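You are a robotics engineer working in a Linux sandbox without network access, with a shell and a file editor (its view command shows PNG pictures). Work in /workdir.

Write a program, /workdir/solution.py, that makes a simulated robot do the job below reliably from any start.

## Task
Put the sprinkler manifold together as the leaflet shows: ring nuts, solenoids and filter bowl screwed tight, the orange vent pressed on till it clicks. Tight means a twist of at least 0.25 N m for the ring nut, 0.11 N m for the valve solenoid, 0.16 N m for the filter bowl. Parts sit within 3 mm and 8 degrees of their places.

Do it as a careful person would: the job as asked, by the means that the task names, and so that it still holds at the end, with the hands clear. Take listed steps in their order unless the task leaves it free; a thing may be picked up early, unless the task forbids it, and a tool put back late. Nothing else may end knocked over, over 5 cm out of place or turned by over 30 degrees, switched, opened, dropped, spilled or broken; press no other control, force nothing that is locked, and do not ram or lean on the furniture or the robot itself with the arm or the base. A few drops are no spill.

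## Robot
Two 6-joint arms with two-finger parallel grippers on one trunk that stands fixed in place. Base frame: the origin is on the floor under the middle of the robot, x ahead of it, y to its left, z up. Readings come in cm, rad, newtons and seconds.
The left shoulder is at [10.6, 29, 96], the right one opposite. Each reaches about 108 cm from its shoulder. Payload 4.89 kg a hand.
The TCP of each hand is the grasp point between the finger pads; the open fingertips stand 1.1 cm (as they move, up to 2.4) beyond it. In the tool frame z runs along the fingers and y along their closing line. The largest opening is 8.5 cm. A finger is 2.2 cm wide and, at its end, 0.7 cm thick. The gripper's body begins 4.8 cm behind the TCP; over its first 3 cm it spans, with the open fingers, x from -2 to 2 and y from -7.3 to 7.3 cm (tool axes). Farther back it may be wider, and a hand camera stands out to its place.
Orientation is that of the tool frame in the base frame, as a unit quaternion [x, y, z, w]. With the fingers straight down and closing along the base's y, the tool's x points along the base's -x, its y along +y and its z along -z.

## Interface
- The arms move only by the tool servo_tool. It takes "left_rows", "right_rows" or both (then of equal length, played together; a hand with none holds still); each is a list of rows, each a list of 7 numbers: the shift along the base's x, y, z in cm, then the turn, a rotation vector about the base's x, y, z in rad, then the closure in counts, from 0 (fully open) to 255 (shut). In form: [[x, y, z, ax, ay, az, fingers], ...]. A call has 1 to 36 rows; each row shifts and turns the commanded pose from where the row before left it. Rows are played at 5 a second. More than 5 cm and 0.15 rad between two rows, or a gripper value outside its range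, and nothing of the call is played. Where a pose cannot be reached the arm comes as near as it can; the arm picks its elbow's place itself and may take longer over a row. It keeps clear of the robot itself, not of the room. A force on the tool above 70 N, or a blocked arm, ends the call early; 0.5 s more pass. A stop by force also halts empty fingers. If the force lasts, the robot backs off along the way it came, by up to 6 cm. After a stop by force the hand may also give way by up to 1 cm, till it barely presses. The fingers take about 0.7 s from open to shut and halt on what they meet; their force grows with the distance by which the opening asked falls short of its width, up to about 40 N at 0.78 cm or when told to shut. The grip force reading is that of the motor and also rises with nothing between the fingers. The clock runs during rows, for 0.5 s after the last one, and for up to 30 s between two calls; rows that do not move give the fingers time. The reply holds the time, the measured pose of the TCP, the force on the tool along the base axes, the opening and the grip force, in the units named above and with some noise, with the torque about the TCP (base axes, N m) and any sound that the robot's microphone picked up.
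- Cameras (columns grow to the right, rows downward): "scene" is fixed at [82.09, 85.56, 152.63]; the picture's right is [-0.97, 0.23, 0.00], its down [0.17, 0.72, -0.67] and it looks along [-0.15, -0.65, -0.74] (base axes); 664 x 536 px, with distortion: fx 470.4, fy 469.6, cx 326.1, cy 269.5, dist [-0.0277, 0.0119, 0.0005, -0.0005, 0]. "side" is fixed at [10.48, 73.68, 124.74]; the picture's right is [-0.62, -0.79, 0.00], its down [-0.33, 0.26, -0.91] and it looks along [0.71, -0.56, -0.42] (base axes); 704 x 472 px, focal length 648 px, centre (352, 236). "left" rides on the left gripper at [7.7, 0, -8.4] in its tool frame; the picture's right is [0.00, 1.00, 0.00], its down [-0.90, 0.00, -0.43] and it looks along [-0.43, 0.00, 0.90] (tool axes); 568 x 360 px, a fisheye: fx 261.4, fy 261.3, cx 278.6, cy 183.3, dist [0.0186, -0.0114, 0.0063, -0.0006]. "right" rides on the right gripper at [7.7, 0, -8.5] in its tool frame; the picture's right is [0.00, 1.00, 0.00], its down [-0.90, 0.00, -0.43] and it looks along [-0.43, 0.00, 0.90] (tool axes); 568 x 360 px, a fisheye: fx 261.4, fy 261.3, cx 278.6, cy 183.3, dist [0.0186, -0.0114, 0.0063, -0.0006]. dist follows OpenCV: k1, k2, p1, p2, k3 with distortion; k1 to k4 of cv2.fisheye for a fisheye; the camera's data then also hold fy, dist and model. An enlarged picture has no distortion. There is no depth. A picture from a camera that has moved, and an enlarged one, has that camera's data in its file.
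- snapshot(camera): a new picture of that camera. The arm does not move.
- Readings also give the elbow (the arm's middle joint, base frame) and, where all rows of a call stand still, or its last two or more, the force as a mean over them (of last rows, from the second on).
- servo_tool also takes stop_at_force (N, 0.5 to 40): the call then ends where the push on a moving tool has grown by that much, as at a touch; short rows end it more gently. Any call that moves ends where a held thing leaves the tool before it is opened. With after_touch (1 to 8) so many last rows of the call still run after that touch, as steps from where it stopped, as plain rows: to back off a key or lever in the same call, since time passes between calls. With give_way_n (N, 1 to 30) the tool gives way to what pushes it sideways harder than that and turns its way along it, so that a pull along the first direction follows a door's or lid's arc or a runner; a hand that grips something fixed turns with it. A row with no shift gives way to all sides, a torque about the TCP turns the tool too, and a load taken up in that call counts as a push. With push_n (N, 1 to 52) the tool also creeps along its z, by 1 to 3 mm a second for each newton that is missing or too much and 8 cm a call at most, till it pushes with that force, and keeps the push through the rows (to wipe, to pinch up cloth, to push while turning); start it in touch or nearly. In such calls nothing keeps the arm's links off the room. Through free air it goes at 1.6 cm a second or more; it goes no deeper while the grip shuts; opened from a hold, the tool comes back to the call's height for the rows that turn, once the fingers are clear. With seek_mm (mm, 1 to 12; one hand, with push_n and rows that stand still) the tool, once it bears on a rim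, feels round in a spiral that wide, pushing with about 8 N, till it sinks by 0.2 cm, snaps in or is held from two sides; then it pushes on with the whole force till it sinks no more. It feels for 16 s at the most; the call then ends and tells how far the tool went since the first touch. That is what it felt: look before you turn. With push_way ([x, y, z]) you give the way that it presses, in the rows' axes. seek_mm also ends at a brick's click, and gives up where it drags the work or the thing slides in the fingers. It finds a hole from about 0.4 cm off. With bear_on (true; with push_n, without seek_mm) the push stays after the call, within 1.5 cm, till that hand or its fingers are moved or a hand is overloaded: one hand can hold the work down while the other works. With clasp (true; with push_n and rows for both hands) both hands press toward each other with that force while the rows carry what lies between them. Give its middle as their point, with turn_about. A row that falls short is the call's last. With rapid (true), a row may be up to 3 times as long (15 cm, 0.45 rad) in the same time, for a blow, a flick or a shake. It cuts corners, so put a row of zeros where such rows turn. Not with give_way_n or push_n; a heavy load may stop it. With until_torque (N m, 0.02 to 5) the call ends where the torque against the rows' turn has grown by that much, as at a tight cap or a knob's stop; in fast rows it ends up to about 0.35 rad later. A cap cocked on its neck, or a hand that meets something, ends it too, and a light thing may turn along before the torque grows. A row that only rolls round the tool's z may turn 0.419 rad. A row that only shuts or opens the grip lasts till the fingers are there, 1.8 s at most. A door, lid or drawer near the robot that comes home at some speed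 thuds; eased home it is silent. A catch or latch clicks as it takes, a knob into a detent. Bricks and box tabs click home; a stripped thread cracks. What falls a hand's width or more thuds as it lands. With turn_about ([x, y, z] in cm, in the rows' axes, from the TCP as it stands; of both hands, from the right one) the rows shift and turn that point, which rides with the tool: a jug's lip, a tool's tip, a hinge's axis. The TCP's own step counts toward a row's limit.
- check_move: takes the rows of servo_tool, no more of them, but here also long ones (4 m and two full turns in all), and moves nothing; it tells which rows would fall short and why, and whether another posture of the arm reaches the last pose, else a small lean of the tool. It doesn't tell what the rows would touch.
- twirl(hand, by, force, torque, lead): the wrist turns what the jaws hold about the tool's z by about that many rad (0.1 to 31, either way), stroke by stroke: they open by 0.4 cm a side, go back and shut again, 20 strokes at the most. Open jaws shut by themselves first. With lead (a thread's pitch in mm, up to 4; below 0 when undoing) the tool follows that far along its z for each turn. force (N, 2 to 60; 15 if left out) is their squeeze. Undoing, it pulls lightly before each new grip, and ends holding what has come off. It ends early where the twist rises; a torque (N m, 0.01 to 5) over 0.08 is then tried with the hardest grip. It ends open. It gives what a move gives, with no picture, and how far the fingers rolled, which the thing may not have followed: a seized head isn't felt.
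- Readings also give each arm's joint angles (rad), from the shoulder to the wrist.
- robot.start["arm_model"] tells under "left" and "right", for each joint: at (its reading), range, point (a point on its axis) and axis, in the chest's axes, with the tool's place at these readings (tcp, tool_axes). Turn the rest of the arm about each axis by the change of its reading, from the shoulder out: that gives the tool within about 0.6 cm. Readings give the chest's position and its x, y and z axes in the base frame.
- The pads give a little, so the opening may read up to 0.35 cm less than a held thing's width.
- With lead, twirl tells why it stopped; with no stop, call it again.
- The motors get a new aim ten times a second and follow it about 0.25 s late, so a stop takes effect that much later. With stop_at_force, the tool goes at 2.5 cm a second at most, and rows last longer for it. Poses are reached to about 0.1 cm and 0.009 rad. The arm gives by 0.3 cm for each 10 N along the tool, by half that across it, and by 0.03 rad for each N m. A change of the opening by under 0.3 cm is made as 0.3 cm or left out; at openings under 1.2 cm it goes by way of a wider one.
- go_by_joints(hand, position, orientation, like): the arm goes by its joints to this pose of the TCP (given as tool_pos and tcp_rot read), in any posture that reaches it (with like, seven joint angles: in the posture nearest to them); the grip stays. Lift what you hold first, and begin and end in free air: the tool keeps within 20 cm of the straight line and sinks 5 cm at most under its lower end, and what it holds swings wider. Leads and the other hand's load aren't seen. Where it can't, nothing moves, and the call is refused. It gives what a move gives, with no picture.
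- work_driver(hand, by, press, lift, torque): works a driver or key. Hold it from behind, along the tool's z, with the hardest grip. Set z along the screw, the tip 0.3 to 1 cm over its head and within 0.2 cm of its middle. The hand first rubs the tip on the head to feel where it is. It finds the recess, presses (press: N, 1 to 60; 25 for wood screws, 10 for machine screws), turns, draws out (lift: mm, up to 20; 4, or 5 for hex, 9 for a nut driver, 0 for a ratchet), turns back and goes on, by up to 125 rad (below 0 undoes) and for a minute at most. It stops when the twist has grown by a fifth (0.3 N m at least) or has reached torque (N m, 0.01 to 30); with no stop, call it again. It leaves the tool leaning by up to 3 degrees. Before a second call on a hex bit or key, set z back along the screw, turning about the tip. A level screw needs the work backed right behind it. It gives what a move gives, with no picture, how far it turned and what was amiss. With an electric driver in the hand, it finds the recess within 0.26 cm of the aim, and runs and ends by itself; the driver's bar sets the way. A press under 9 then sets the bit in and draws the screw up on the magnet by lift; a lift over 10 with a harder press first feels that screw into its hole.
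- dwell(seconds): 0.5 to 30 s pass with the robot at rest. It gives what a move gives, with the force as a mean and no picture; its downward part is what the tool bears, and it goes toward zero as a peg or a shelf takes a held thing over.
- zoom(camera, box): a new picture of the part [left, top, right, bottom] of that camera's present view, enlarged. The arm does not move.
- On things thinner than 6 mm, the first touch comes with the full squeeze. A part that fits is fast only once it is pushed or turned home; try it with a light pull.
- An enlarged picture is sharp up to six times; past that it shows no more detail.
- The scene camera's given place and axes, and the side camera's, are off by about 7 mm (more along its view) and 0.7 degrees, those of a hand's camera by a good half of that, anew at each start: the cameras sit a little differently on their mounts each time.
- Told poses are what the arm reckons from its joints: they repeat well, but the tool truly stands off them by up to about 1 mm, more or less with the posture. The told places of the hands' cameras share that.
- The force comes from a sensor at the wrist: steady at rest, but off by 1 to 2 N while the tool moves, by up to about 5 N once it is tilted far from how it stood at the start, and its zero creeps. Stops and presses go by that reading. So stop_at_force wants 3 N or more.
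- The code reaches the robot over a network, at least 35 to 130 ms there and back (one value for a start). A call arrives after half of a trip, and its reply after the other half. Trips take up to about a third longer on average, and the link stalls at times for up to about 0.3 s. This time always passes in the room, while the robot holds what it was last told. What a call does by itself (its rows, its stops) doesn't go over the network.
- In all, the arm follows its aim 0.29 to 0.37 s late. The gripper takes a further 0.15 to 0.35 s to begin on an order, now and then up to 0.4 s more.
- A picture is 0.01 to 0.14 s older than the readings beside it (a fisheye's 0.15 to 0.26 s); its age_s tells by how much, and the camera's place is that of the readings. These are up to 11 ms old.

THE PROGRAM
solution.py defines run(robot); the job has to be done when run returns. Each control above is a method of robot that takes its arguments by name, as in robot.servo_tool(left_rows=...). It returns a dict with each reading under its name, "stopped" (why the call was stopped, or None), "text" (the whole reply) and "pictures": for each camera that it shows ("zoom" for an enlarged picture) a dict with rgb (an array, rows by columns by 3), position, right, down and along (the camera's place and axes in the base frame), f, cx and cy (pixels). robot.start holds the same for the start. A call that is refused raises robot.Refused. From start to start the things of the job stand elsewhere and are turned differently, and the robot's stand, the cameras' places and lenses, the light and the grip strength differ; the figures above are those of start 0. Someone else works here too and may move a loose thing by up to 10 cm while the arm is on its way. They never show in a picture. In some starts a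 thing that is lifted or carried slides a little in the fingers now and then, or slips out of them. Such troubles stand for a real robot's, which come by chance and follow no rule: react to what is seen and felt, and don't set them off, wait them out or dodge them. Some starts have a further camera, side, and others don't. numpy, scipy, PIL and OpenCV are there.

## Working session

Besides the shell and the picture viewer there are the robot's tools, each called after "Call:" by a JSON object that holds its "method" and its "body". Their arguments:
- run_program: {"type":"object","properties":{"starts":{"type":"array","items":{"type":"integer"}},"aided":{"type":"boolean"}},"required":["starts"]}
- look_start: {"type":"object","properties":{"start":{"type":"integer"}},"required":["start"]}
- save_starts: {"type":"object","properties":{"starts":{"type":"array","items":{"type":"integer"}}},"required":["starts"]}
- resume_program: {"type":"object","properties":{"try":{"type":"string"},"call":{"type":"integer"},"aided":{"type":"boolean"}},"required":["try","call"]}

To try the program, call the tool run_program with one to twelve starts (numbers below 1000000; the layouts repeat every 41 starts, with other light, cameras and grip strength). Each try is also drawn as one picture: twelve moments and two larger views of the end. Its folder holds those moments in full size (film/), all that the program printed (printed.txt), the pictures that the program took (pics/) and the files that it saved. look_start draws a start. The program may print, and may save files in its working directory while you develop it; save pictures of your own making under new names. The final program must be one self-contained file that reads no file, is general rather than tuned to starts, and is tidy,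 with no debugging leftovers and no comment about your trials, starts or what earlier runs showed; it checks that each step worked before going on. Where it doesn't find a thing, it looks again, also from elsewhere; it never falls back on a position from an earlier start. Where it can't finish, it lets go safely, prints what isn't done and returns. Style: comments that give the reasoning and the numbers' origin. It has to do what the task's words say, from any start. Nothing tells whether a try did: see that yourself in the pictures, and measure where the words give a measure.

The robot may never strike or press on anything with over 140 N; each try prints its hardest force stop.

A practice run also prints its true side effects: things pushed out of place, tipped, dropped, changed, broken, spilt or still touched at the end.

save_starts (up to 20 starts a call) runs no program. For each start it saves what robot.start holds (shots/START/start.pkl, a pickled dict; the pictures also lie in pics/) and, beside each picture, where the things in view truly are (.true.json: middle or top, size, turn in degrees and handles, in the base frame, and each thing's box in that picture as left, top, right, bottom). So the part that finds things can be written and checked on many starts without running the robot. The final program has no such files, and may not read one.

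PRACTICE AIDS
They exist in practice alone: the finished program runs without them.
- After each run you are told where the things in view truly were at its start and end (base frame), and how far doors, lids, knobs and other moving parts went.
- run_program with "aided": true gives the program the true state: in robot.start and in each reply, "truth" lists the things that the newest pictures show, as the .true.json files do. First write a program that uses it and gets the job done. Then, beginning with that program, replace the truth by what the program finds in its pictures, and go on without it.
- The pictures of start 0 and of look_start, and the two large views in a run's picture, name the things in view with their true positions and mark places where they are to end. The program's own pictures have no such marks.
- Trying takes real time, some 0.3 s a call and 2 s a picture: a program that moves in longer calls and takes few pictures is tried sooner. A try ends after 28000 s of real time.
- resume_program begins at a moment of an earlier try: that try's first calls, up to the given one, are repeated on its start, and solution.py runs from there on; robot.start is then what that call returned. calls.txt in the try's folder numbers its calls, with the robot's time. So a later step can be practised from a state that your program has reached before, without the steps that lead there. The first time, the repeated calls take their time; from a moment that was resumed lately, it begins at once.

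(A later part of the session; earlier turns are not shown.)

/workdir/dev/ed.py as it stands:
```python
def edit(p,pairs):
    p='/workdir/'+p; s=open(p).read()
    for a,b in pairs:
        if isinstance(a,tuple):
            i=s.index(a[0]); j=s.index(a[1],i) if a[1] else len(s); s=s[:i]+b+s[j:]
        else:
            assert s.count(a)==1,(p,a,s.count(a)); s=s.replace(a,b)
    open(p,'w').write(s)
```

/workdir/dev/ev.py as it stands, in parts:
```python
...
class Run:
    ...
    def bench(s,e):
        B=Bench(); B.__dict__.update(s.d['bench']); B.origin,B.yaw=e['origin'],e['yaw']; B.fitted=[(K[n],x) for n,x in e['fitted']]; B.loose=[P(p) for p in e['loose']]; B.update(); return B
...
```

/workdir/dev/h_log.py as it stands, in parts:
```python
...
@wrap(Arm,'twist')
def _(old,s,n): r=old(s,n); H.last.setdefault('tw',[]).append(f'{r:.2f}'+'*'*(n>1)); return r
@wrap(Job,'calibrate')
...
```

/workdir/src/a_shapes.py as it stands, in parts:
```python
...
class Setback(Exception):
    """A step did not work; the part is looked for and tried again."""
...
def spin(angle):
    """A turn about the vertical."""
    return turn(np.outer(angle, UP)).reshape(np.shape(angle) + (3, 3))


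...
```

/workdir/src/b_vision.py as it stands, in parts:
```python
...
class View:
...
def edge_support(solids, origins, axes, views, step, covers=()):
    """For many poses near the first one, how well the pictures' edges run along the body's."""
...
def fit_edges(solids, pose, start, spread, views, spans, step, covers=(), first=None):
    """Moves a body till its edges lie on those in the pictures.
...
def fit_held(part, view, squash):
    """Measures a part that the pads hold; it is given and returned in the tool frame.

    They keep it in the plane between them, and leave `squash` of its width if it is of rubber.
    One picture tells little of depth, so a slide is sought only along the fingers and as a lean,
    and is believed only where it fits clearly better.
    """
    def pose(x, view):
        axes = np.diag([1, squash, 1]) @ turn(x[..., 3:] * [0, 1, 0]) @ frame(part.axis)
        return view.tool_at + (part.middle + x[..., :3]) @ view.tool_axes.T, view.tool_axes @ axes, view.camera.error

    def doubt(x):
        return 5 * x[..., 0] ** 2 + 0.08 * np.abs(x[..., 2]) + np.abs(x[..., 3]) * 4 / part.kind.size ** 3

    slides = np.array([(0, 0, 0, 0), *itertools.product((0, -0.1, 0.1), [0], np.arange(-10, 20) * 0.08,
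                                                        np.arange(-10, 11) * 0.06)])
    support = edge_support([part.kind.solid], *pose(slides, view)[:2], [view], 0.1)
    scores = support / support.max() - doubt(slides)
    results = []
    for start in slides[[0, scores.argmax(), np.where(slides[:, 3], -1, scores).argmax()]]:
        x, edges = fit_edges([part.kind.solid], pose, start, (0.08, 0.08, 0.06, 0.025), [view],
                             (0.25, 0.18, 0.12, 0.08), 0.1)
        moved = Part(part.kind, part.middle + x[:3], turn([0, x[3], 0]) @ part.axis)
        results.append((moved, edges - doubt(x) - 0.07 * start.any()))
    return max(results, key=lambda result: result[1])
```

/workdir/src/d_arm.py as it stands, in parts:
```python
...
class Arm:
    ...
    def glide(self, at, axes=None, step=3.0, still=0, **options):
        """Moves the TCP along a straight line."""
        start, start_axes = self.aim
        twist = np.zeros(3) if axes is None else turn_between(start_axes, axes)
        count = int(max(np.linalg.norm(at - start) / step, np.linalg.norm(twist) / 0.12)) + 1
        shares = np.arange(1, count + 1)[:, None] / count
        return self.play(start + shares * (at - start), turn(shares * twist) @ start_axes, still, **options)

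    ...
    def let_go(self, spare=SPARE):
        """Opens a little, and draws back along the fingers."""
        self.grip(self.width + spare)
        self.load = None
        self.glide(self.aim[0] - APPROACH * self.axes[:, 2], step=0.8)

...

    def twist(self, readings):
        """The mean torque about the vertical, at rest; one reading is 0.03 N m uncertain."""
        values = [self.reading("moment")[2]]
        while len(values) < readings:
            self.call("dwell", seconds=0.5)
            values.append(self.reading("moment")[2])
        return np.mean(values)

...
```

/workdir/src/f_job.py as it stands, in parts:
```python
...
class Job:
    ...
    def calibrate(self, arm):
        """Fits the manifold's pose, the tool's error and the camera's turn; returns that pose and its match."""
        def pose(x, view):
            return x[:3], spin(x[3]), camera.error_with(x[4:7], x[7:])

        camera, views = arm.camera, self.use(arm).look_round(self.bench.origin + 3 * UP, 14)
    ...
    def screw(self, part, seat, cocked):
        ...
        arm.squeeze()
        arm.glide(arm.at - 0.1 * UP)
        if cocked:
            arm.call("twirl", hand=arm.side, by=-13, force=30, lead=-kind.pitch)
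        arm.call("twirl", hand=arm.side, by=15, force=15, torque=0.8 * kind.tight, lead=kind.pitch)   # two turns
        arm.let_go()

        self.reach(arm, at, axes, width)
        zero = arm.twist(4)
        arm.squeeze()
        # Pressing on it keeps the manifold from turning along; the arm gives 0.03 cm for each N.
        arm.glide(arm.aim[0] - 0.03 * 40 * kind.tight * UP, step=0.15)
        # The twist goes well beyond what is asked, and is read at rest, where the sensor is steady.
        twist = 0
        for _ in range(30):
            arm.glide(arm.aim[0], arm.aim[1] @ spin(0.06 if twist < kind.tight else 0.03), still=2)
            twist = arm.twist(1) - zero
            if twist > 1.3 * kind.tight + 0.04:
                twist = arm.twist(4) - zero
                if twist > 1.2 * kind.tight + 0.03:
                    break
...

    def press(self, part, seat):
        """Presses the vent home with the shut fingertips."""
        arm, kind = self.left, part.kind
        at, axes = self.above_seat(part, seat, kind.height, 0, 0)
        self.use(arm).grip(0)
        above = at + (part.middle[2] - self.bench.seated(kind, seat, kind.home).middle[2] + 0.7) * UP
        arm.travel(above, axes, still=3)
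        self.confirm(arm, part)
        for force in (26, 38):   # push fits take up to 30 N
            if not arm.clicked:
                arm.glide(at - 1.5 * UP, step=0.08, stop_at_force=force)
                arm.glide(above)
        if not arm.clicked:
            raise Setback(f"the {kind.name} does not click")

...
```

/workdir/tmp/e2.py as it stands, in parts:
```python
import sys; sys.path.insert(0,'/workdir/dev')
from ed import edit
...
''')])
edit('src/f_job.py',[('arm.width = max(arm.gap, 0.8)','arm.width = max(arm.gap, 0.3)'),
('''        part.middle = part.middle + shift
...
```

```bash
cd /workdir; cat > tmp/e1.py <<'E'
import sys; sys.path.insert(0,'/workdir/dev')
from ed import edit
edit('src/b_vision.py',[
(("    One picture tells little of depth, so a slide is sought","    \"\"\"\n    def pose(x, view):\n        axes = np.diag"),
"""    One picture tells little of depth, so a slide is believed only where it fits clearly better,
    and one across the fingers, which is the rarer kind, only where it fits far better.
"""),
(("    def doubt(x):\n        return 5 *","        x, edges = fit_edges([part.kind.solid], pose, start, (0.08"),
"""    def doubt(x):
        across, _, along, lean = np.abs(x).T
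        return np.minimum(5 * across ** 2, 0.2) + 0.08 * along + 4 * lean / part.kind.size ** 3

    steps = np.arange(-10, 11)
    slides = np.array([(0, 0, 0, 0), *itertools.product(0.1 * steps, [0], 0.08 * np.arange(-10, 20), 0.06 * steps)])
    support = edge_support([part.kind.solid], *pose(slides, view)[:2], [view], 0.1)
    scores = support / support.max() - doubt(slides)
    in_line, straight = np.abs(slides[:, 0]) < 0.15, slides[:, 3] == 0
    best = {np.where(among, scores, -1).argmax() for among in (True, in_line, straight, in_line & straight)}
    results = []
    for start in slides[list(best | {0})]:
"""),
])
edit('src/f_job.py',[
(("        # The twist goes well beyond what is asked","    def press(self"),
"""        # The twist is read at rest, where the sensor is steady, and has to be well beyond what is
        # asked twice. It ebbs between the steps, as the manifold creeps round on the bench.
        twists = [0, 0]
        while sorted(twists)[-2] < 1.3 * kind.tight + 0.03 and len(twists) < 30:
            arm.glide(arm.aim[0], arm.aim[1] @ spin(0.06 if max(twists) < kind.tight else 0.03), still=2)
            twists.append(arm.twist() - zero)
        arm.let_go()
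        if sorted(twists)[-2] < kind.tight + 0.04:
            raise Setback(f"the {kind.name} turns and does not get tight")

"""),
("zero = arm.twist(4)","zero = arm.twist(readings=4)"),
])
edit('src/d_arm.py',[("def twist(self, readings):","def twist(self, readings=1):"),
("one reading is 0.03 N m uncertain","one reading is up to 0.03 N m off")])
E
python3 tmp/e1.py; sed -i "s/def _(old,s,n): r=old(s,n); H.last.setdefault('tw',\[\]).append(f'{r:.2f}'+'\*'\*(n>1)); return r/def _(old,s,readings=1): r=old(s,readings); H.last.setdefault('tw',[]).append(f'{r:.2f}'+'*'*(readings>1)); return r/" dev/h_log.py; grep -n "readings" dev/h_log.py; cat dev/build.sh; cat src/c_bench.py
```

```text
50:def _(old,s,readings=1): r=old(s,readings); H.last.setdefault('tw',[]).append(f'{r:.2f}'+'*'*(readings>1)); return r
#!/bin/bash
cd /workdir; cat src/[a-z]_*.py "$@" > solution.py; python3 -m py_compile solution.py


# ---------------------------------------------------------------- the bench and what is on it

def disc(radius):
    size = 2 * round(radius / Bench.CELL) + 1
    return cv2.getStructuringElement(cv2.MORPH_ELLIPSE, (size, size))


class Bench:
    """What is known of the workplace, and a height map of it to keep the hands clear."""

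    CELL = 0.2
    LOW, HIGH = np.array([36.0, -60.0]), np.array([126.0, 94.0])   # all that the arms reach of it
    BOARD, HOLDER = 1.2, 2.1   # heights of the parts boards, and of the pegs and rings on them

    def __init__(self):
        self.level = 74.0   # a workbench's height, till it is measured
        self.cells = np.dstack(np.meshgrid(*map(np.arange, self.LOW, self.HIGH, [self.CELL] * 2), indexing="ij"))
        self.fixed = np.full(self.cells.shape[:2], self.level + 12, np.float32)   # unseen, so keep high
        self.boards = np.zeros(self.fixed.shape, bool)
        self.bare = np.zeros(self.fixed.shape, bool)     # where the pictures show nothing but wood
        self.open = np.zeros(self.fixed.shape)   # how far it is to the leaflet, the rag or an edge
        self.origin, self.yaw = None, 0.0                 # of the manifold
        self.leaflet = None                               # the middle of its foot, and its axes
        self.fitted = []                                  # (kind, seat) of what is on it
        self.loose = []
        self.update()

    def cell(self, points):
        index = ((points[..., :2] - self.LOW) / self.CELL + 0.5).clip(0, np.array(self.fixed.shape) - 1)
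        index = index.astype(np.int32)
        return index[..., 0], index[..., 1]

    def on_manifold(self, points):
        return np.asarray(points) @ spin(self.yaw).T + self.origin

    def over_manifold(self, points, margin=0.0):
        local = (points[..., :2] - self.origin[:2]) @ spin(self.yaw)[:2, :2]
        return (np.abs(local) < BASE_SIZE[:2] / 2 + margin).all(-1)

    def seated(self, kind, seat, height):
        """Such a part upright on its seat, with its underside at this height."""
        return Part(kind, self.on_manifold([*seat, height + kind.height / 2]), UP)

    def manifold_solids(self):
        return MANIFOLD_BODY + [Lathe(kind.outline, (*seat, kind.home)) for kind, seat in self.fitted]

    def covers(self):
        """The manifold's solids in the base frame."""
        return [Lathe(solid.outline, self.on_manifold(solid.at), spin(self.yaw) @ solid.axes[:, 2])
                for solid in self.manifold_solids()]

    @contextlib.contextmanager
    def without(self, part):
        """Leaves a part out of the height map for a while."""
        loose, self.loose = self.loose, [other for other in self.loose if other is not part]
        self.update()
        yield
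        self.loose = loose
        self.update()

    def update(self):
        """Draws the height map anew, in three copies that make things wider by different margins."""
        manifold = np.zeros_like(self.fixed)
        if self.origin is not None:
            manifold[self.over_manifold(self.cells)] = self.origin[2] + BASE_SIZE[2]
            skin = self.on_manifold(np.vstack([solid.skin for solid in self.manifold_solids()]))
            np.maximum.at(manifold, self.cell(skin), skin[:, 2])
        heights = np.maximum(self.fixed, manifold)
        # A part rests no higher than on `bears` and no lower than on `floor`.
        self.bears = cv2.dilate(heights, disc(0.6))
        self.floor = cv2.erode(np.maximum(np.float32(self.level + self.BOARD * self.boards), manifold), disc(0.6))
        for part in self.loose:
            np.maximum.at(heights, self.cell(part.skin), part.skin[:, 2])
        self.heights = heights
        self.near, self.roomy, self.wide = (cv2.dilate(heights, disc(margin)) for margin in (0.2, 0.8, 2.4))

    def unrest(self, kind, middles, axes):
        """A penalty for poses that float or sink into something; small ones for the unusual."""
        points = carried(kind.hoops, middles, frame(axes))
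        off = np.maximum(self.headroom(points, self.bears), -self.headroom(points, self.floor))
        return 0.4 * np.maximum(off - 0.15, 0) + 0.15 * (axes[:, 2] < -0.8) + 0.06 * (axes[:, 2] < 0.9995)

    def within_manifold(self, part):
        """Whether a part would lie in the manifold's body: its clamps and bends can look like parts."""
        points = (part.skin[::7] - self.origin) @ spin(self.yaw)
        return np.mean(np.min([solid.distance(points) for solid in MANIFOLD_BODY], 0) < -0.25) > 0.15

    def headroom(self, points, heights):
        """How far the lowest of each set of points is above the height map."""
        return (points[..., 2] - heights[self.cell(points)]).min(-1, initial=np.inf)

    def commonest_tone(self, views):
        """The tone of the bench's wood: it covers most of the plane that lies before the robot."""
        plane = np.array(list(itertools.product(np.arange(62, 100, 0.5), np.arange(-35, 65, 0.5), [self.level])))
        samples = []
        for view in views:
            rows, columns = view.pick(view.project(plane))
            samples.append(view.tones[:, rows, columns].T[view.clear[rows, columns]])
        samples = np.vstack(samples)
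        tone = np.median(samples, 0)
        for width in (0.1, 0.07, 0.05, 0.05):
            tone = np.median(samples[np.linalg.norm((samples - tone)[:, :2], axis=1) < width], 0)
        return tone

    def pixels(self, view, height):
        """Where a picture shows each cell of a level plane."""
        return view.pick(view.project(np.dstack([self.cells, np.full(self.fixed.shape, height)])))

    def plan(self, views, colour, height):
        """A colour's match on a level plane, as a map; the mean of the views that show each cell."""
        total, count = 0, 0
        for view in views:
            pixels = self.pixels(view, height)
            total, count = total + view.match(colour)[pixels], count + view.clear[pixels]
        return np.float32(total / np.maximum(count, 1)), count > 0

    def find_manifold(self, views):
        """Tries every place and turn for the colours of its marks; returns how well they match."""
        terms = []
        for weight, (colour, marks) in zip((0.55, 0.15, 0.15, 0.15), MANIFOLD_MARKS.items()):
            for kind, seat in self.fitted:
                marks = marks[np.linalg.norm(marks[:, :2] - seat, axis=1) > kind.radius]
            terms.append((weight, marks, cv2.blur(self.plan(views, colour, self.level + marks[:, 2].mean())[0], (5, 5))))
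        black = cv2.blur(np.maximum(terms[0][2], 0), (75, 75))[::4, ::4]
        places = self.cells[::4, ::4][black > 0.04]
        best = -1.0
        for yaw in np.radians(np.arange(0, 360, 4)) if len(places) else []:
            scores = sum(weight * match[self.cell(places[:, None] + (marks @ spin(yaw).T)[:, :2])].mean(1)
                         for weight, marks, match in terms)
            if scores.max() > best:
                best, self.origin, self.yaw = scores.max(), np.r_[places[scores.argmax()], self.level], yaw
        return best

    def trim_manifold(self, views, covers=()):
        """The place and turn, within 1.6 cm and 6 degrees of the known ones, at which its edges fit best."""
        shifts = np.arange(-8, 9) * 0.2
        steps = np.array([(0, 0, 0, 0), *itertools.product(shifts, shifts, [0], np.radians(np.arange(-6, 7)))])
        poses = np.r_[self.origin, self.yaw] + steps
        return poses[edge_support(self.manifold_solids(), poses[:, :3], spin(poses[:, 3]), views, 0.5, covers).argmax()]

    def fit_manifold(self, views, covers=()):
        """Measures the manifold's pose anew; returns it, and the share of its edges that were met."""
        def pose(x, view):
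            return x[:3], spin(x[3]), view.camera.error

        x, quality = fit_edges(self.manifold_solids(), pose, np.r_[self.origin, self.yaw], (0.5, 0.5, 0.05, 0.05),
                               views, (0.3, 0.2, 0.12, 0.08), 0.25, covers, self.trim_manifold(views, covers))
        return x[:3], x[3], quality

    def map_fixtures(self, views):
        """Enters the bench's front edge, the boards with their holders, and the larger clutter."""
        def without_specks(mask, radius):
            return cv2.morphologyEx(np.uint8(mask), cv2.MORPH_OPEN, disc(radius))

        wood, seen = self.plan(views, "wood", self.level)
        self.fixed[:] = self.level
        brown = self.plan(views, "board", self.level + self.BOARD)[0]
        boards = self.find_boards(brown)
        pale = without_specks(self.plan(views, "wood", self.level + self.HOLDER)[0] > 0, 0.2)
        holders = cv2.morphologyEx(pale & cv2.erode(boards, disc(2)), cv2.MORPH_CLOSE, disc(1))
        self.boards = boards > 0
        self.bare = without_specks(np.where(self.boards, brown, wood) <= 0, 0.6) == 0
        self.fixed[self.boards] += self.BOARD
        self.fixed[holders > 0] = self.level + self.HOLDER

        # No part is 7 cm across, so any larger patch that is not wood is clutter. Its height is
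        # not seen; a heap that rises 2 in 1 from its outline covers the rag, which is 14 cm high.
        clutter = without_specks((wood <= 0) & (boards == 0) & ~self.over_manifold(self.cells, 0.5), 3.5)
        clutter[:, :20] = clutter[:, -20:] = clutter[-60:] = 1
        clutter = cv2.morphologyEx(clutter, cv2.MORPH_CLOSE, disc(3))
        front = np.argmax((wood > 0).sum(1) > 0.5 * np.maximum(seen.sum(1), 100))
        clutter[:front] = 1
        self.open = cv2.distanceTransform(1 - clutter, cv2.DIST_L2, 5) * self.CELL
        clutter[:front] = 0
        self.fixed += np.minimum(2 * self.CELL * cv2.distanceTransform(clutter, cv2.DIST_L2, 5), 15)
        self.fixed[:max(front - round(2 / self.CELL), 0)] = 0

        foot, axes = self.leaflet
        behind, along = np.moveaxis((self.cells - foot[:2]) @ axes[:2, :2], -1, 0)
        slope = ((behind + 0.7) / np.tan(LEAFLET_LEAN)).clip(0, LEAFLET_SIZE[1])
        under = (slope > 0) & (np.abs(along) < LEAFLET_SIZE[0] / 2 + 1.5)
        self.fixed[under] = self.level + slope[under]
        self.open[under] = 0

    def find_boards(self, brown):
        """A map of the two parts boards: rectangles with brown just inside and none just outside."""
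        def outline(margin):
            corners = np.array([(1, 1), (1, -1), (-1, -1), (-1, 1)]) * (np.array(BOARD_SIZE) / 2 + margin)
            return np.linspace(corners, np.roll(corners, 1, 0), 16, endpoint=False).reshape(-1, 2)

        boards, filled = np.zeros(brown.shape, np.uint8), cv2.blur(brown, (110, 110))
        shifts = np.array(list(itertools.product(np.arange(-3, 3.1, self.CELL), repeat=2)))
        for _ in range(2):
            peak = np.unravel_index(filled.argmax(), filled.shape)
            if filled[peak] < 0:
                break
            places, best = self.cells[peak] + shifts[:, None], -np.inf
            for axes in spin(np.radians(np.arange(-30, 31)))[:, :2, :2]:
                scores = sum(-np.sign(margin) * brown[self.cell(places + outline(margin) @ axes.T)].mean(1)
                             for margin in (-0.6, -0.15, 0.15, 0.6))
                if scores.max() > best:
                    best, corners = scores.max(), places[scores.argmax()] + outline(0)[:4] @ axes.T
            cv2.fillConvexPoly(boards, np.c_[self.cell(corners)[::-1]], 1)
            cv2.circle(filled, peak[::-1], 110, -1, -1)
        return boards

    def find_leaflet(self, views):
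        """Finds the leaflet's foot: a straight line with paper behind it, and wood before and beside it."""
        wood, paper = (cv2.blur(self.plan(views, colour, self.level)[0], (3, 3)) for colour in ("wood", "grey"))
        half = LEAFLET_SIZE[0] / 2
        sheet = np.array(list(itertools.product((0.3, 0.6, 1.5, 3), np.linspace(0.5 - half, half - 0.5, 15))))
        around = np.array(list(itertools.product((-0.4, -1.2), np.linspace(-half, half, 15)))
                          + list(itertools.product((0, 0.5, 1), (-half - 2, -half - 1, half + 1, half + 2))))
        places = self.cells[::2, ::5][self.cells[::2, 0, 0] > self.origin[0] + 8, 30:-30].reshape(-1, 1, 2)
        best = -np.inf
        for axes in spin(np.radians(np.arange(-36, 37, 1.5))):
            scores = (wood[self.cell(places + around @ axes[:2, :2].T)].mean(1)
                      + paper[self.cell(places + sheet @ axes[:2, :2].T)].mean(1))
            if scores.max() > best:
                best, self.leaflet = scores.max(), (np.r_[places[scores.argmax(), 0], self.level], axes)

    def hide_leaflet(self, view):
        """Its pictures of the parts must not be taken for parts."""
        foot, axes = self.leaflet
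        half, top = LEAFLET_SIZE[0] / 2 + 1, LEAFLET_SIZE[1] * turn([0, LEAFLET_LEAN, 0])[:, 2]
        grid = [share * top + [-0.4, side, 0] for share in np.linspace(0, 1, 5) for side in (-half, 0, half)]
        view.hide(np.array(grid) @ axes.T + foot)

    def find_parts(self, views, kinds, random):
        """Enters the loose parts that wide pictures show beside the manifold, the surest first.

        Large kinds go first, lest a piece of one be taken for a small part.
        """
        found = []
        for kind in sorted(kinds, key=lambda kind: -kind.area):
            area = (self.open > 0.8) & ~self.over_manifold(self.cells)
            for part in (part for match, part in found if match > 1):
                area[self.cell(part.skin)] = False
            heights = np.arange(1, kind.height + self.BOARD, 1.4)
            found += self.sightings(kind, views, kind.paint[0][1], heights, area, len(kind.seats) + 4, random)
        # Where two readings take up the same room, the one that explains more stands.
        kept = []
        for match, part in sorted(found, key=lambda entry: -entry[0] * entry[1].kind.area ** 0.3):
            if not self.over_manifold(part.middle) and not any(overlap(part, other) for _, other in kept):
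                kept.append((match, part))
        self.loose = [part for _, part in sorted(kept, key=lambda entry: -entry[0])]
        self.update()

    def strays(self, kind, views, random):
        """Guesses at a part that has fallen onto the manifold, which has many of the parts' colours."""
        colour = next(colour for _, colour in kind.paint if colour != "black")
        area = self.over_manifold(self.cells, 0.5)
        found = self.sightings(kind, views, colour, np.arange(3, 9, 1.4), area, 12, random)
        fitted = [self.seated(other, seat, other.home) for other, seat in self.fitted if other is kind]
        return [part for _, part in sorted(found, key=lambda entry: -entry[0])
                if not self.within_manifold(part) and not any(overlap(part, other) for other in fitted)][:3]

    def sightings(self, kind, views, colour, heights, area, count, random):
        """(match, part) for up to `count` places where all pictures agree on a small patch of this colour."""
        size, found = np.sqrt(kind.area) / self.CELL, []
        patches = [self.plan(views, colour, self.level + height)[0].clip(0, 1) * area for height in heights]
        responses = [cv2.GaussianBlur(patch, (0, 0), 0.3 * size) - cv2.GaussianBlur(patch, (0, 0), 0.9 * size)
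                     for patch in patches]
        response, layer = np.max(responses, 0) * area, np.argmax(responses, 0)
        for _ in range(count):
            peak = np.unravel_index(response.argmax(), response.shape)
            near = np.r_[self.cells[peak], self.level + (heights[layer[peak]] + heights[0] + 1) / 2]
            showing = [view for view in views if view.clear[view.pick(view.project(near))]]
            if response[peak] > 0.05 and showing:
                part = search_colours(kind, showing, near, ALL_WAYS, 1.2, 0.45, self.unrest, random)[0]
                part, edges = fit_part(part, showing)
                match = edges + colour_quality(part, showing)   # 1 to 1.6 for most parts, 0.5 for a dark one
                if match > 0.45 and edges > 0.3 and self.open[self.cell(part.middle)] > 0.8:
                    found.append((match, part))
            cv2.circle(response, peak[::-1], int(0.9 * size), 0, -1)
        return found

    def spots(self, radius):
        """Level, bare places for a thing of this radius, and a cost that falls with the room round them."""
        steps = cv2.morphologyEx(self.heights, cv2.MORPH_GRADIENT, disc(self.CELL)) > 0.3
        level = self.bare & ~steps & ~self.over_manifold(self.cells, 0.5)
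        room = cv2.distanceTransform(np.uint8(level), cv2.DIST_L2, 5) * self.CELL - radius
        costs = 1.5 / room.clip(0.1, 4) + 0.12 * (13 - self.open).clip(0)
        good = ((room > 0.6) & (self.open > 5))[::5, ::5]
        return np.dstack([self.cells, self.heights])[::5, ::5][good], costs[::5, ::5][good]


def overlap(a, b):
    """Whether a good share of one part lies within the other's outer bounds."""
    def share(a, b):
        local = (a.skin[::7] - b.middle) @ frame(b.axis)
        return np.mean((np.hypot(local[:, 0], local[:, 1]) < b.kind.radius + 0.2)
                       & (np.abs(local[:, 2]) < b.kind.height / 2 + 0.2))

    return np.linalg.norm(a.middle - b.middle) < 7 and max(share(a, b), share(b, a)) > 0.3
```

```bash
cd /workdir; dev/build.sh dev/h_log.py && echo built
```

```text
built
```

Call:
{"method": "run_program", "body": {"starts": [91,92,93,94,95,96,97,98], "aided": true}}

```text
start 91: the program ran to its end; ended at 1674 s after 730 calls; force stops 0; side effects: none; picture: runs/028_start91/film.png
truly, at the start (base frame, cm): sprinkler manifold middle [80.6, 17.6, 77.5], turned -169.0 degrees; valve diaphragm middle [79.6, 41.2, 76.2], turned -114.0 degrees; bonnet spring middle [96.1, 58.3, 74.8], turned 129.0 degrees; valve bonnet middle [88.3, 59.7, 75.6], turned -121.0 degrees; valve diaphragm middle [94.6, 36.5, 76.2], turned 15.0 degrees; bonnet spring middle [93.2, 45.5, 76.3], turned -26.0 degrees; valve bonnet middle [71.1, 45.4, 76.6], turned 56.0 degrees; filter screen middle [75.8, 54.2, 78.1], turned 166.0 degrees; ring nut middle [70.0, -4.9, 75.8], turned -156.0 degrees; valve solenoid middle [87.0, -6.1, 76.5], turned 6.0 degrees; ring nut middle [75.4, -19.5, 76.1], turned 102.0 degrees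; valve solenoid middle [81.8, -25.2, 75.3], turned -117.0 degrees; filter bowl middle [92.1, -15.8, 78.5], turned -86.0 degrees; air vent middle [93.7, -8.1, 76.8], turned -150.0 degrees; parts board middle [83.6, -10.7, 75.0], turned -86.0 degrees; parts board middle [83.0, 46.5, 75.0], turned -90.0 degrees
truly, at the end (base frame, cm): sprinkler manifold middle [80.6, 17.7, 77.5], turned -169.0 degrees; valve diaphragm middle [80.1, 20.1, 80.1], turned -129.0 degrees; bonnet spring middle [71.2, 18.3, 80.6], turned -36.0 degrees; valve bonnet middle [80.1, 20.1, 80.9], turned -147.0 degrees; valve diaphragm middle [71.2, 18.3, 80.1], turned 4.0 degrees; bonnet spring middle [80.1, 20.0, 80.6], turned -42.0 degrees; valve bonnet middle [71.3, 18.4, 80.9], turned 27.0 degrees; filter screen middle [89.0, 21.7, 81.9], turned 151.0 degrees; ring nut middle [80.1, 20.0, 80.1], turned 145.0 degrees; valve solenoid middle [81.3, 13.5, 81.4], turned 169.0 degrees; ring nut middle [71.3, 18.4, 80.1], turned 108.0 degrees; valve solenoid middle [72.5, 11.9, 81.4], turned -9.0 degrees; filter bowl middle [89.0, 21.7, 82.4], turned -45.0 degrees; air vent middle [90.2, 15.2, 80.6], turned 166.0 degrees
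fitted 13

start 92: the program ran to its end; ended at 1574 s after 702 calls; force stops 0; side effects: none; picture: runs/028_start92/film.png
truly, at the start (base frame, cm): sprinkler manifold middle [80.6, 19.8, 77.5], turned -30.0 degrees; valve diaphragm middle [70.0, 45.9, 75.8], turned 85.0 degrees; bonnet spring middle [80.7, 43.2, 76.3], turned 88.0 degrees; valve bonnet middle [77.4, 58.6, 76.2], turned 73.0 degrees; valve diaphragm middle [93.6, 39.8, 76.2], turned -98.0 degrees; bonnet spring middle [98.8, 44.6, 75.1], turned -166.0 degrees; valve bonnet middle [92.0, 58.8, 76.1], turned 82.0 degrees; filter screen middle [85.3, 55.3, 78.1], turned -49.0 degrees; ring nut middle [75.8, -5.5, 76.1], turned -88.0 degrees; valve solenoid middle [75.4, 3.0, 75.3], turned 122.0 degrees; ring nut middle [78.5, -15.5, 76.1], turned -88.0 degrees; valve solenoid middle [84.3, -13.3, 76.6], turned 88.0 degrees; filter bowl middle [94.9, -18.0, 77.0], turned 96.0 degrees; air vent middle [91.2, -0.9, 76.8], turned 107.0 degrees; parts board middle [83.4, -10.9, 75.0], turned -88.0 degrees; parts board middle [83.0, 46.5, 75.0], turned -90.0 degrees
truly, at the end (base frame, cm): sprinkler manifold middle [80.3, 19.7, 77.5], turned -31.0 degrees; valve diaphragm middle [86.8, 13.0, 80.1], turned 54.0 degrees; bonnet spring middle [86.7, 12.9, 80.6], turned 58.0 degrees; valve bonnet middle [79.1, 17.6, 80.9], turned 14.0 degrees; valve diaphragm middle [79.0, 17.6, 80.1], turned -116.0 degrees; bonnet spring middle [79.0, 17.6, 80.6], turned 162.0 degrees; valve bonnet middle [86.9, 13.0, 80.9], turned 36.0 degrees; filter screen middle [71.3, 22.3, 81.9], turned -64.0 degrees; ring nut middle [79.1, 17.7, 80.1], turned -82.0 degrees; valve solenoid middle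 [90.2, 18.7, 81.4], turned 60.0 degrees; ring nut middle [86.8, 13.0, 80.1], turned -67.0 degrees; valve solenoid middle [82.5, 23.3, 81.4], turned -143.0 degrees; filter bowl middle [71.4, 22.3, 82.4], turned -52.0 degrees; air vent middle [74.8, 28.0, 80.6], turned 32.0 degrees
fitted 13

start 93: the program ran to its end; ended at 1776 s after 772 calls; force stops 0; side effects: none; picture: runs/028_start93/film.png
truly, at the start (base frame, cm): sprinkler manifold middle [82.4, 19.1, 77.5], turned 162.0 degrees; valve diaphragm middle [72.0, 34.6, 75.8], turned 66.0 degrees; bonnet spring middle [83.9, 46.5, 76.3], turned -127.0 degrees; valve bonnet middle [92.5, 60.3, 75.4], turned -53.0 degrees; valve diaphragm middle [97.2, 44.9, 75.0], turned 55.0 degrees; bonnet spring middle [93.6, 37.9, 76.3], turned 96.0 degrees; valve bonnet middle [94.8, 52.6, 76.6], turned -20.0 degrees; filter screen middle [82.9, 61.3, 75.1], turned 4.0 degrees; ring nut middle [73.1, -1.4, 75.8], turned -138.0 degrees; valve solenoid middle [87.9, -7.2, 76.5], turned 34.0 degrees; ring nut middle [71.5, -17.0, 75.9], turned 145.0 degrees; valve solenoid middle [84.8, -13.3, 76.5], turned 177.0 degrees; filter bowl middle [92.3, -16.9, 78.5], turned -92.0 degrees; air vent middle [98.2, -8.5, 75.6], turned 118.0 degrees; parts board middle [83.0, 46.5, 75.0], turned -90.0 degrees; blue painting t-shirt middle [82.3, 77.8, 78.4], its own corners (two of the hem, then the upper outer ends) [[81.5, 87.2, 74.3], [84.2, 76.8, 74.2], [69.4, 85.9, 75.2], [88.2, 84.7, 74.1]], the middle of its top edge [79.1, 66.8, 74.4], 12% lying open
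truly, at the end (base frame, cm): sprinkler manifold middle [82.2, 19.1, 77.5], turned 163.0 degrees; valve diaphragm middle [82.8, 21.4, 80.1], turned -169.0 degrees; bonnet spring middle [74.3, 24.1, 80.6], turned -141.0 degrees; valve bonnet middle [82.9, 21.4, 80.9], turned -132.0 degrees; valve diaphragm middle [74.3, 24.1, 80.1], turned 40.0 degrees; bonnet spring middle [82.8, 21.3, 80.6], turned 99.0 degrees; valve bonnet middle [74.3, 24.1, 80.9], turned -35.0 degrees; filter screen middle [91.4, 18.7, 81.9], turned 42.0 degrees; ring nut middle [82.9, 21.4, 80.1], turned -123.0 degrees; valve solenoid middle [80.9, 15.1, 81.4], turned 142.0 degrees; ring nut middle [74.3, 24.1, 80.1], turned 156.0 degrees; valve solenoid middle [72.3, 17.8, 81.4], turned 6.0 degrees; filter bowl middle [91.5, 18.7, 82.4], turned -56.0 degrees; air vent middle [89.5, 12.4, 80.6], turned 73.0 degrees
fitted 13

start 94: the program ran to its end; ended at 1859 s after 798 calls; force stops 0; side effects: none; picture: runs/028_start94/film.png
truly, at the start (base frame, cm): sprinkler manifold middle [81.5, 14.7, 77.5], turned -11.0 degrees; valve diaphragm middle [72.6, 35.6, 76.2], turned 123.0 degrees; bonnet spring middle [77.8, 52.4, 76.3], turned -139.0 degrees; valve bonnet middle [78.7, 59.7, 75.6], turned 48.0 degrees; valve diaphragm middle [97.3, 35.6, 75.0], turned -53.0 degrees; bonnet spring middle [98.5, 43.9, 75.1], turned 170.0 degrees; valve bonnet middle [94.6, 52.8, 76.6], turned -62.0 degrees; filter screen middle [90.1, 58.6, 76.9], turned -21.0 degrees; ring nut middle [69.9, -3.7, 75.8], turned -167.0 degrees; valve solenoid middle [85.6, -7.6, 76.5], turned 43.0 degrees; ring nut middle [75.7, -15.2, 76.1], turned -130.0 degrees; valve solenoid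 middle [81.5, 5.6, 75.3], turned 65.0 degrees; filter bowl middle [99.3, -14.0, 76.0], turned 135.0 degrees; air vent middle [90.6, 2.6, 75.4], turned 157.0 degrees; parts board middle [83.0, -10.5, 75.0], turned -90.0 degrees; parts board middle [83.0, 46.5, 75.0], turned -90.0 degrees
truly, at the end (base frame, cm): sprinkler manifold middle [81.4, 14.8, 77.5], turned -11.0 degrees; valve diaphragm middle [80.9, 12.5, 80.1], turned 109.0 degrees; bonnet spring middle [89.8, 10.8, 80.6], turned -169.0 degrees; valve bonnet middle [89.8, 10.8, 80.9], turned 49.0 degrees; valve diaphragm middle [89.8, 10.8, 80.1], turned -52.0 degrees; bonnet spring middle [80.9, 12.5, 80.6], turned 110.0 degrees; valve bonnet middle [80.9, 12.5, 80.9], turned -61.0 degrees; filter screen middle [72.1, 14.2, 81.9], turned -51.0 degrees; ring nut middle [80.9, 12.5, 80.1], turned -162.0 degrees; valve solenoid middle [82.2, 19.0, 81.4], turned -25.0 degrees; ring nut middle [89.8, 10.8, 80.1], turned -123.0 degrees; valve solenoid middle [91.0, 17.3, 81.4], turned 66.0 degrees; filter bowl middle [72.1, 14.2, 82.4], turned -143.0 degrees; air vent middle [73.3, 20.7, 80.6], turned 97.0 degrees
fitted 13

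start 95: the program ran to its end; ended at 1753 s after 802 calls; force stops 0; side effects: none; picture: runs/028_start95/film.png
truly, at the start (base frame, cm): sprinkler manifold middle [81.8, 14.5, 77.5], turned -169.0 degrees; valve diaphragm middle [71.2, 38.0, 76.2], turned -69.0 degrees; bonnet spring middle [87.2, 52.6, 76.3], turned -152.0 degrees; valve bonnet middle [76.5, 48.6, 76.6], turned -116.0 degrees; valve diaphragm middle [96.3, 35.4, 75.6], turned 176.0 degrees; bonnet spring middle [98.3, 41.9, 75.1], turned 9.0 degrees; valve bonnet middle [81.6, 60.8, 75.4], turned 94.0 degrees; filter screen middle [78.3, 42.6, 78.1], turned 168.0 degrees; ring nut middle [71.6, -6.1, 76.1], turned -79.0 degrees; valve solenoid middle [79.8, -11.0, 76.5], turned -97.0 degrees; ring nut middle [74.9, -20.0, 76.1], turned -43.0 degrees; valve solenoid middle [84.9, -15.5, 76.5], turned 49.0 degrees; filter bowl middle [101.1, -15.7, 76.0], turned -20.0 degrees; air vent middle [99.3, -9.4, 75.6], turned -6.0 degrees; parts board middle [79.9, -10.2, 75.0], turned -79.0 degrees; parts board middle [83.0, 45.4, 75.0], turned -92.0 degrees
truly, at the end (base frame, cm): sprinkler manifold middle [79.5, 14.4, 77.5], turned -168.0 degrees; valve diaphragm middle [79.0, 16.8, 80.1], turned -101.0 degrees; bonnet spring middle [79.1, 16.7, 80.6], turned 178.0 degrees; valve bonnet middle [70.2, 14.8, 80.9], turned -89.0 degrees; valve diaphragm middle [70.1, 14.9, 80.1], turned 176.0 degrees; bonnet spring middle [70.1, 14.9, 80.6], turned -6.0 degrees; valve bonnet middle [79.0, 16.8, 80.9], turned 50.0 degrees; filter screen middle [87.7, 18.6, 81.9], turned 154.0 degrees; ring nut middle [70.2, 14.9, 80.1], turned -77.0 degrees; valve solenoid middle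 [71.5, 8.4, 81.4], turned 171.0 degrees; ring nut middle [79.0, 16.7, 80.1], turned -39.0 degrees; valve solenoid middle [80.3, 10.3, 81.4], turned 83.0 degrees; filter bowl middle [87.8, 18.6, 82.4], turned -1.0 degrees; air vent middle [89.1, 12.1, 80.6], turned -51.0 degrees
fitted 13

start 96: the program ran to its end; ended at 1752 s after 729 calls; force stops 0; side effects: none; picture: runs/028_start96/film.png
truly, at the start (base frame, cm): sprinkler manifold middle [81.6, 18.3, 77.5], turned -62.0 degrees; valve diaphragm middle [88.5, 39.4, 76.2], turned -81.0 degrees; bonnet spring middle [72.8, 42.5, 76.3], turned 58.0 degrees; valve bonnet middle [71.7, 50.3, 76.6], turned 21.0 degrees; valve diaphragm middle [99.2, 46.3, 75.0], turned 144.0 degrees; bonnet spring middle [89.2, 46.1, 76.3], turned -90.0 degrees; valve bonnet middle [77.5, 60.6, 75.4], turned -51.0 degrees; filter screen middle [83.6, 60.5, 75.1], turned -175.0 degrees; ring nut middle [76.5, -5.4, 76.1], turned -94.0 degrees; valve solenoid middle [86.6, -1.7, 76.5], turned -177.0 degrees; ring nut middle [70.4, -20.6, 75.7], turned 13.0 degrees; valve solenoid middle [84.9, -11.9, 76.5], turned 87.0 degrees; filter bowl middle [91.2, -17.8, 78.5], turned -94.0 degrees; air vent middle [92.9, -10.9, 76.8], turned 89.0 degrees; parts board middle [83.0, 46.5, 75.0], turned -90.0 degrees; parts board middle [83.5, -11.6, 75.0], turned -94.0 degrees
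truly, at the end (base frame, cm): sprinkler manifold middle [80.8, 18.5, 77.5], turned -62.0 degrees; valve diaphragm middle [78.8, 17.4, 80.1], turned -110.0 degrees; bonnet spring middle [82.9, 9.5, 80.6], turned 29.0 degrees; valve bonnet middle [78.7, 17.5, 80.9], turned -8.0 degrees; valve diaphragm middle [82.9, 9.5, 80.1], turned 116.0 degrees; bonnet spring middle [78.8, 17.4, 80.6], turned -120.0 degrees; valve bonnet middle [82.9, 9.5, 80.9], turned -125.0 degrees; filter screen middle [74.6, 25.4, 81.9], turned -135.0 degrees; ring nut middle [82.9, 9.4, 80.1], turned -92.0 degrees; valve solenoid middle [84.6, 20.4, 81.4], turned 95.0 degrees; ring nut middle [78.7, 17.4, 80.1], turned 6.0 degrees; valve solenoid middle [88.7, 12.5, 81.4], turned -53.0 degrees; filter bowl middle [74.5, 25.3, 82.4], turned -42.0 degrees; air vent middle [80.4, 28.4, 80.6], turned 133.0 degrees
fitted 13

start 97: the program ran to its end; ended at 1539 s after 690 calls; force stops 0; side effects: none; picture: runs/028_start97/film.png
truly, at the start (base frame, cm): sprinkler manifold middle [83.2, 12.2, 77.5], turned -91.0 degrees; valve diaphragm middle [83.6, 32.7, 76.2], turned 11.0 degrees; bonnet spring middle [84.2, 38.1, 76.3], turned -89.0 degrees; valve bonnet middle [85.5, 49.9, 76.6], turned 167.0 degrees; valve diaphragm middle [91.4, 29.8, 75.9], turned -2.0 degrees; bonnet spring middle [89.9, 38.1, 76.3], turned 12.0 degrees; valve bonnet middle [93.3, 54.3, 76.0], turned 160.0 degrees; filter screen middle [75.8, 54.0, 76.9], turned -47.0 degrees; ring nut middle [73.3, -12.7, 76.1], turned 174.0 degrees; valve solenoid middle [85.7, -25.7, 76.5], turned -30.0 degrees; ring nut middle [72.3, -27.2, 75.6], turned 128.0 degrees; valve solenoid middle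 [83.8, -17.7, 76.5], turned -64.0 degrees; filter bowl middle [93.1, -22.3, 78.5], turned -88.0 degrees; air vent middle [95.7, -8.1, 76.8], turned 105.0 degrees; parts board middle [83.0, 41.5, 75.0], turned -90.0 degrees; parts board middle [84.7, -17.1, 75.0], turned -88.0 degrees
truly, at the end (base frame, cm): sprinkler manifold middle [83.0, 12.2, 77.5], turned -92.0 degrees; valve diaphragm middle [80.6, 12.2, 80.1], turned -1.0 degrees; bonnet spring middle [80.2, 3.2, 80.6], turned -106.0 degrees; valve bonnet middle [80.5, 12.2, 80.9], turned 135.0 degrees; valve diaphragm middle [80.2, 3.2, 80.1], turned 101.0 degrees; bonnet spring middle [80.5, 12.2, 80.6], turned -4.0 degrees; valve bonnet middle [80.2, 3.2, 80.9], turned 112.0 degrees; filter screen middle [80.9, 21.2, 81.9], turned -62.0 degrees; ring nut middle [80.2, 3.3, 80.1], turned 174.0 degrees; valve solenoid middle [87.2, 12.0, 81.4], turned -24.0 degrees; ring nut middle [80.6, 12.3, 80.1], turned -146.0 degrees; valve solenoid middle [86.8, 3.0, 81.4], turned -130.0 degrees; filter bowl middle [80.9, 21.2, 82.4], turned -19.0 degrees; air vent middle [87.5, 21.0, 80.6], turned 135.0 degrees
fitted 13

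start 98: the program ran to its end; ended at 1632 s after 729 calls; force stops 0; side effects: none; picture: runs/028_start98/film.png
truly, at the start (base frame, cm): sprinkler manifold middle [82.9, 19.0, 77.5], turned -25.0 degrees; valve diaphragm middle [71.2, 38.0, 76.2], turned -34.0 degrees; bonnet spring middle [68.8, 53.1, 74.8], turned -88.0 degrees; valve bonnet middle [77.8, 49.8, 76.6], turned -104.0 degrees; valve diaphragm middle [92.0, 37.1, 76.2], turned 158.0 degrees; bonnet spring middle [98.5, 45.5, 75.1], turned -90.0 degrees; valve bonnet middle [89.6, 59.2, 76.0], turned 134.0 degrees; filter screen middle [72.6, 43.6, 78.1], turned 9.0 degrees; ring nut middle [76.8, -1.0, 76.1], turned 127.0 degrees; valve solenoid middle [83.6, -10.8, 76.5], turned -150.0 degrees; ring nut middle [70.0, -15.6, 75.8], turned -159.0 degrees; valve solenoid middle [86.9, -24.3, 75.3], turned -82.0 degrees; filter bowl middle [100.5, -16.8, 76.0], turned -132.0 degrees; air vent middle [93.4, 0.3, 76.8], turned 156.0 degrees; parts board middle [83.0, -10.5, 75.0], turned -90.0 degrees; parts board middle [83.0, 46.5, 75.0], turned -90.0 degrees
truly, at the end (base frame, cm): sprinkler manifold middle [82.9, 19.2, 77.5], turned -25.0 degrees; valve diaphragm middle [81.8, 17.0, 80.1], turned -110.0 degrees; bonnet spring middle [90.0, 13.3, 80.6], turned -43.0 degrees; valve bonnet middle [81.8, 17.0, 80.9], turned -134.0 degrees; valve diaphragm middle [90.0, 13.2, 80.1], turned 142.0 degrees; bonnet spring middle [81.8, 17.1, 80.6], turned -121.0 degrees; valve bonnet middle [90.0, 13.2, 80.9], turned 101.0 degrees; filter screen middle [73.7, 20.8, 81.9], turned -6.0 degrees; ring nut middle [90.0, 13.2, 80.1], turned 118.0 degrees; valve solenoid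 middle [92.8, 19.2, 81.4], turned 95.0 degrees; ring nut middle [81.9, 17.0, 80.1], turned -142.0 degrees; valve solenoid middle [84.6, 23.0, 81.4], turned -16.0 degrees; filter bowl middle [73.7, 20.8, 82.4], turned -25.0 degrees; air vent middle [76.5, 26.7, 80.6], turned 95.0 degrees
fitted 13
```

```bash
cd /workdir; cat dev/sb.sh; dev/sb.sh 028 | cut -c1-220; grep -h twists runs/028_*/log.txt | cut -c16-120 | awk '{print NF-2}' | sort -n | uniq -c
```

```text
#!/bin/bash
for d in /workdir/runs/$1_start*; do echo "== ${d##*start} $(tail -1 $d/log.txt)"; grep -E "SETBACK|Traceback|ROUGH|make_room|draw_nearer|cocked': True|seek_mm|KEPT|thud" $d/log.txt | sed -e 's/  */ /g' | cut -c1-130; done
== 91   1674 c730 end; cpu 153 MB 352 1 2 fitted 13
 146 c63 ~ servo {'push_n': 6, 'seek_mm': 3} it sank and bears again, or is held from two sides; the comm ['the left tool went sin
 355 c174 ~ servo {'push_n': 6, 'seek_mm': 3} it sank and bears again, or is held from two sides; the comm ['the left tool went si
 520 c263 ~ servo {'push_n': 6, 'seek_mm': 3} it sank and bears again, or is held from two sides; the comm ['the left tool went si
 1624 c706 ~ servo {'push_n': 6, 'seek_mm': 3} it sank and bears again, or is held from two sides; the comm ['the left tool went s
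== 92   1574 c702 end; cpu 166 MB 359 1 2 fitted 13
 114 c51 !!!!! SETBACK the diaphragm is not where it was
 323 c160 ~ servo {'push_n': 6, 'seek_mm': 3} it sank and bears again, or is held from two sides; the comm ['the left tool went si
 1528 c679 ~ servo {'push_n': 6, 'seek_mm': 3} it sank and bears again, or is held from two sides; the comm ['the left tool went s
== 93   1776 c772 end; cpu 174 MB 354 1 2 fitted 13
 119 c52 !!!!! SETBACK the diaphragm is not where it was
 332 c160 ~ servo {'push_n': 6, 'seek_mm': 3} it sank and bears again, or is held from two sides; the comm ['the left tool went si
 1726 c747 ~ servo {'push_n': 6, 'seek_mm': 3} it sank and bears again, or is held from two sides; the comm ['the left tool went s
== 94   1858 c798 end; cpu 182 MB 359 1 2 fitted 13
 233 c113 !!!!! SETBACK the fingers did not close on what they were meant to
 1810 c775 ~ servo {'push_n': 6, 'seek_mm': 3} it sank and bears again, or is held from two sides; the comm ['the left tool went s
== 95   1753 c802 end; cpu 177 MB 355 1 2 fitted 13
 110 c48 draw_nearer
 314 c157 ~ servo {'push_n': 6, 'seek_mm': 3} it sank and bears again, or is held from two sides; the comm ['the left tool went si
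 1704 c778 ~ servo {'push_n': 6, 'seek_mm': 3} it sank and bears again, or is held from two sides; the comm ['the left tool went s
== 96   1752 c729 end; cpu 156 MB 356 1 2 fitted 13
 207 c93 ~ servo {'push_n': 6, 'seek_mm': 3} it sank and bears again, or is held from two sides; the comm ['the left tool went sin
 941 c398 ~ servo {'push_n': 6, 'seek_mm': 3} None ['the left tool went since the first touch: [-0.62, 0.17, -0.01]'] [84.42 20.35
== 97   1539 c690 end; cpu 145 MB 347 1 2 fitted 13
 152 c63 ~ servo {'push_n': 6, 'seek_mm': 3} None ['the left tool went since the first touch: [-0.28, 0.11, -0.01]'] [80.64 12.21 
== 98   1632 c729 end; cpu 151 MB 362 1 2 fitted 13
 1587 c706 ~ servo {'push_n': 6, 'seek_mm': 3} it sank and bears again, or is held from two sides; the comm ['the left tool went s
     15 2
     13 3
      5 4
      3 5
      2 6
      2 9
```

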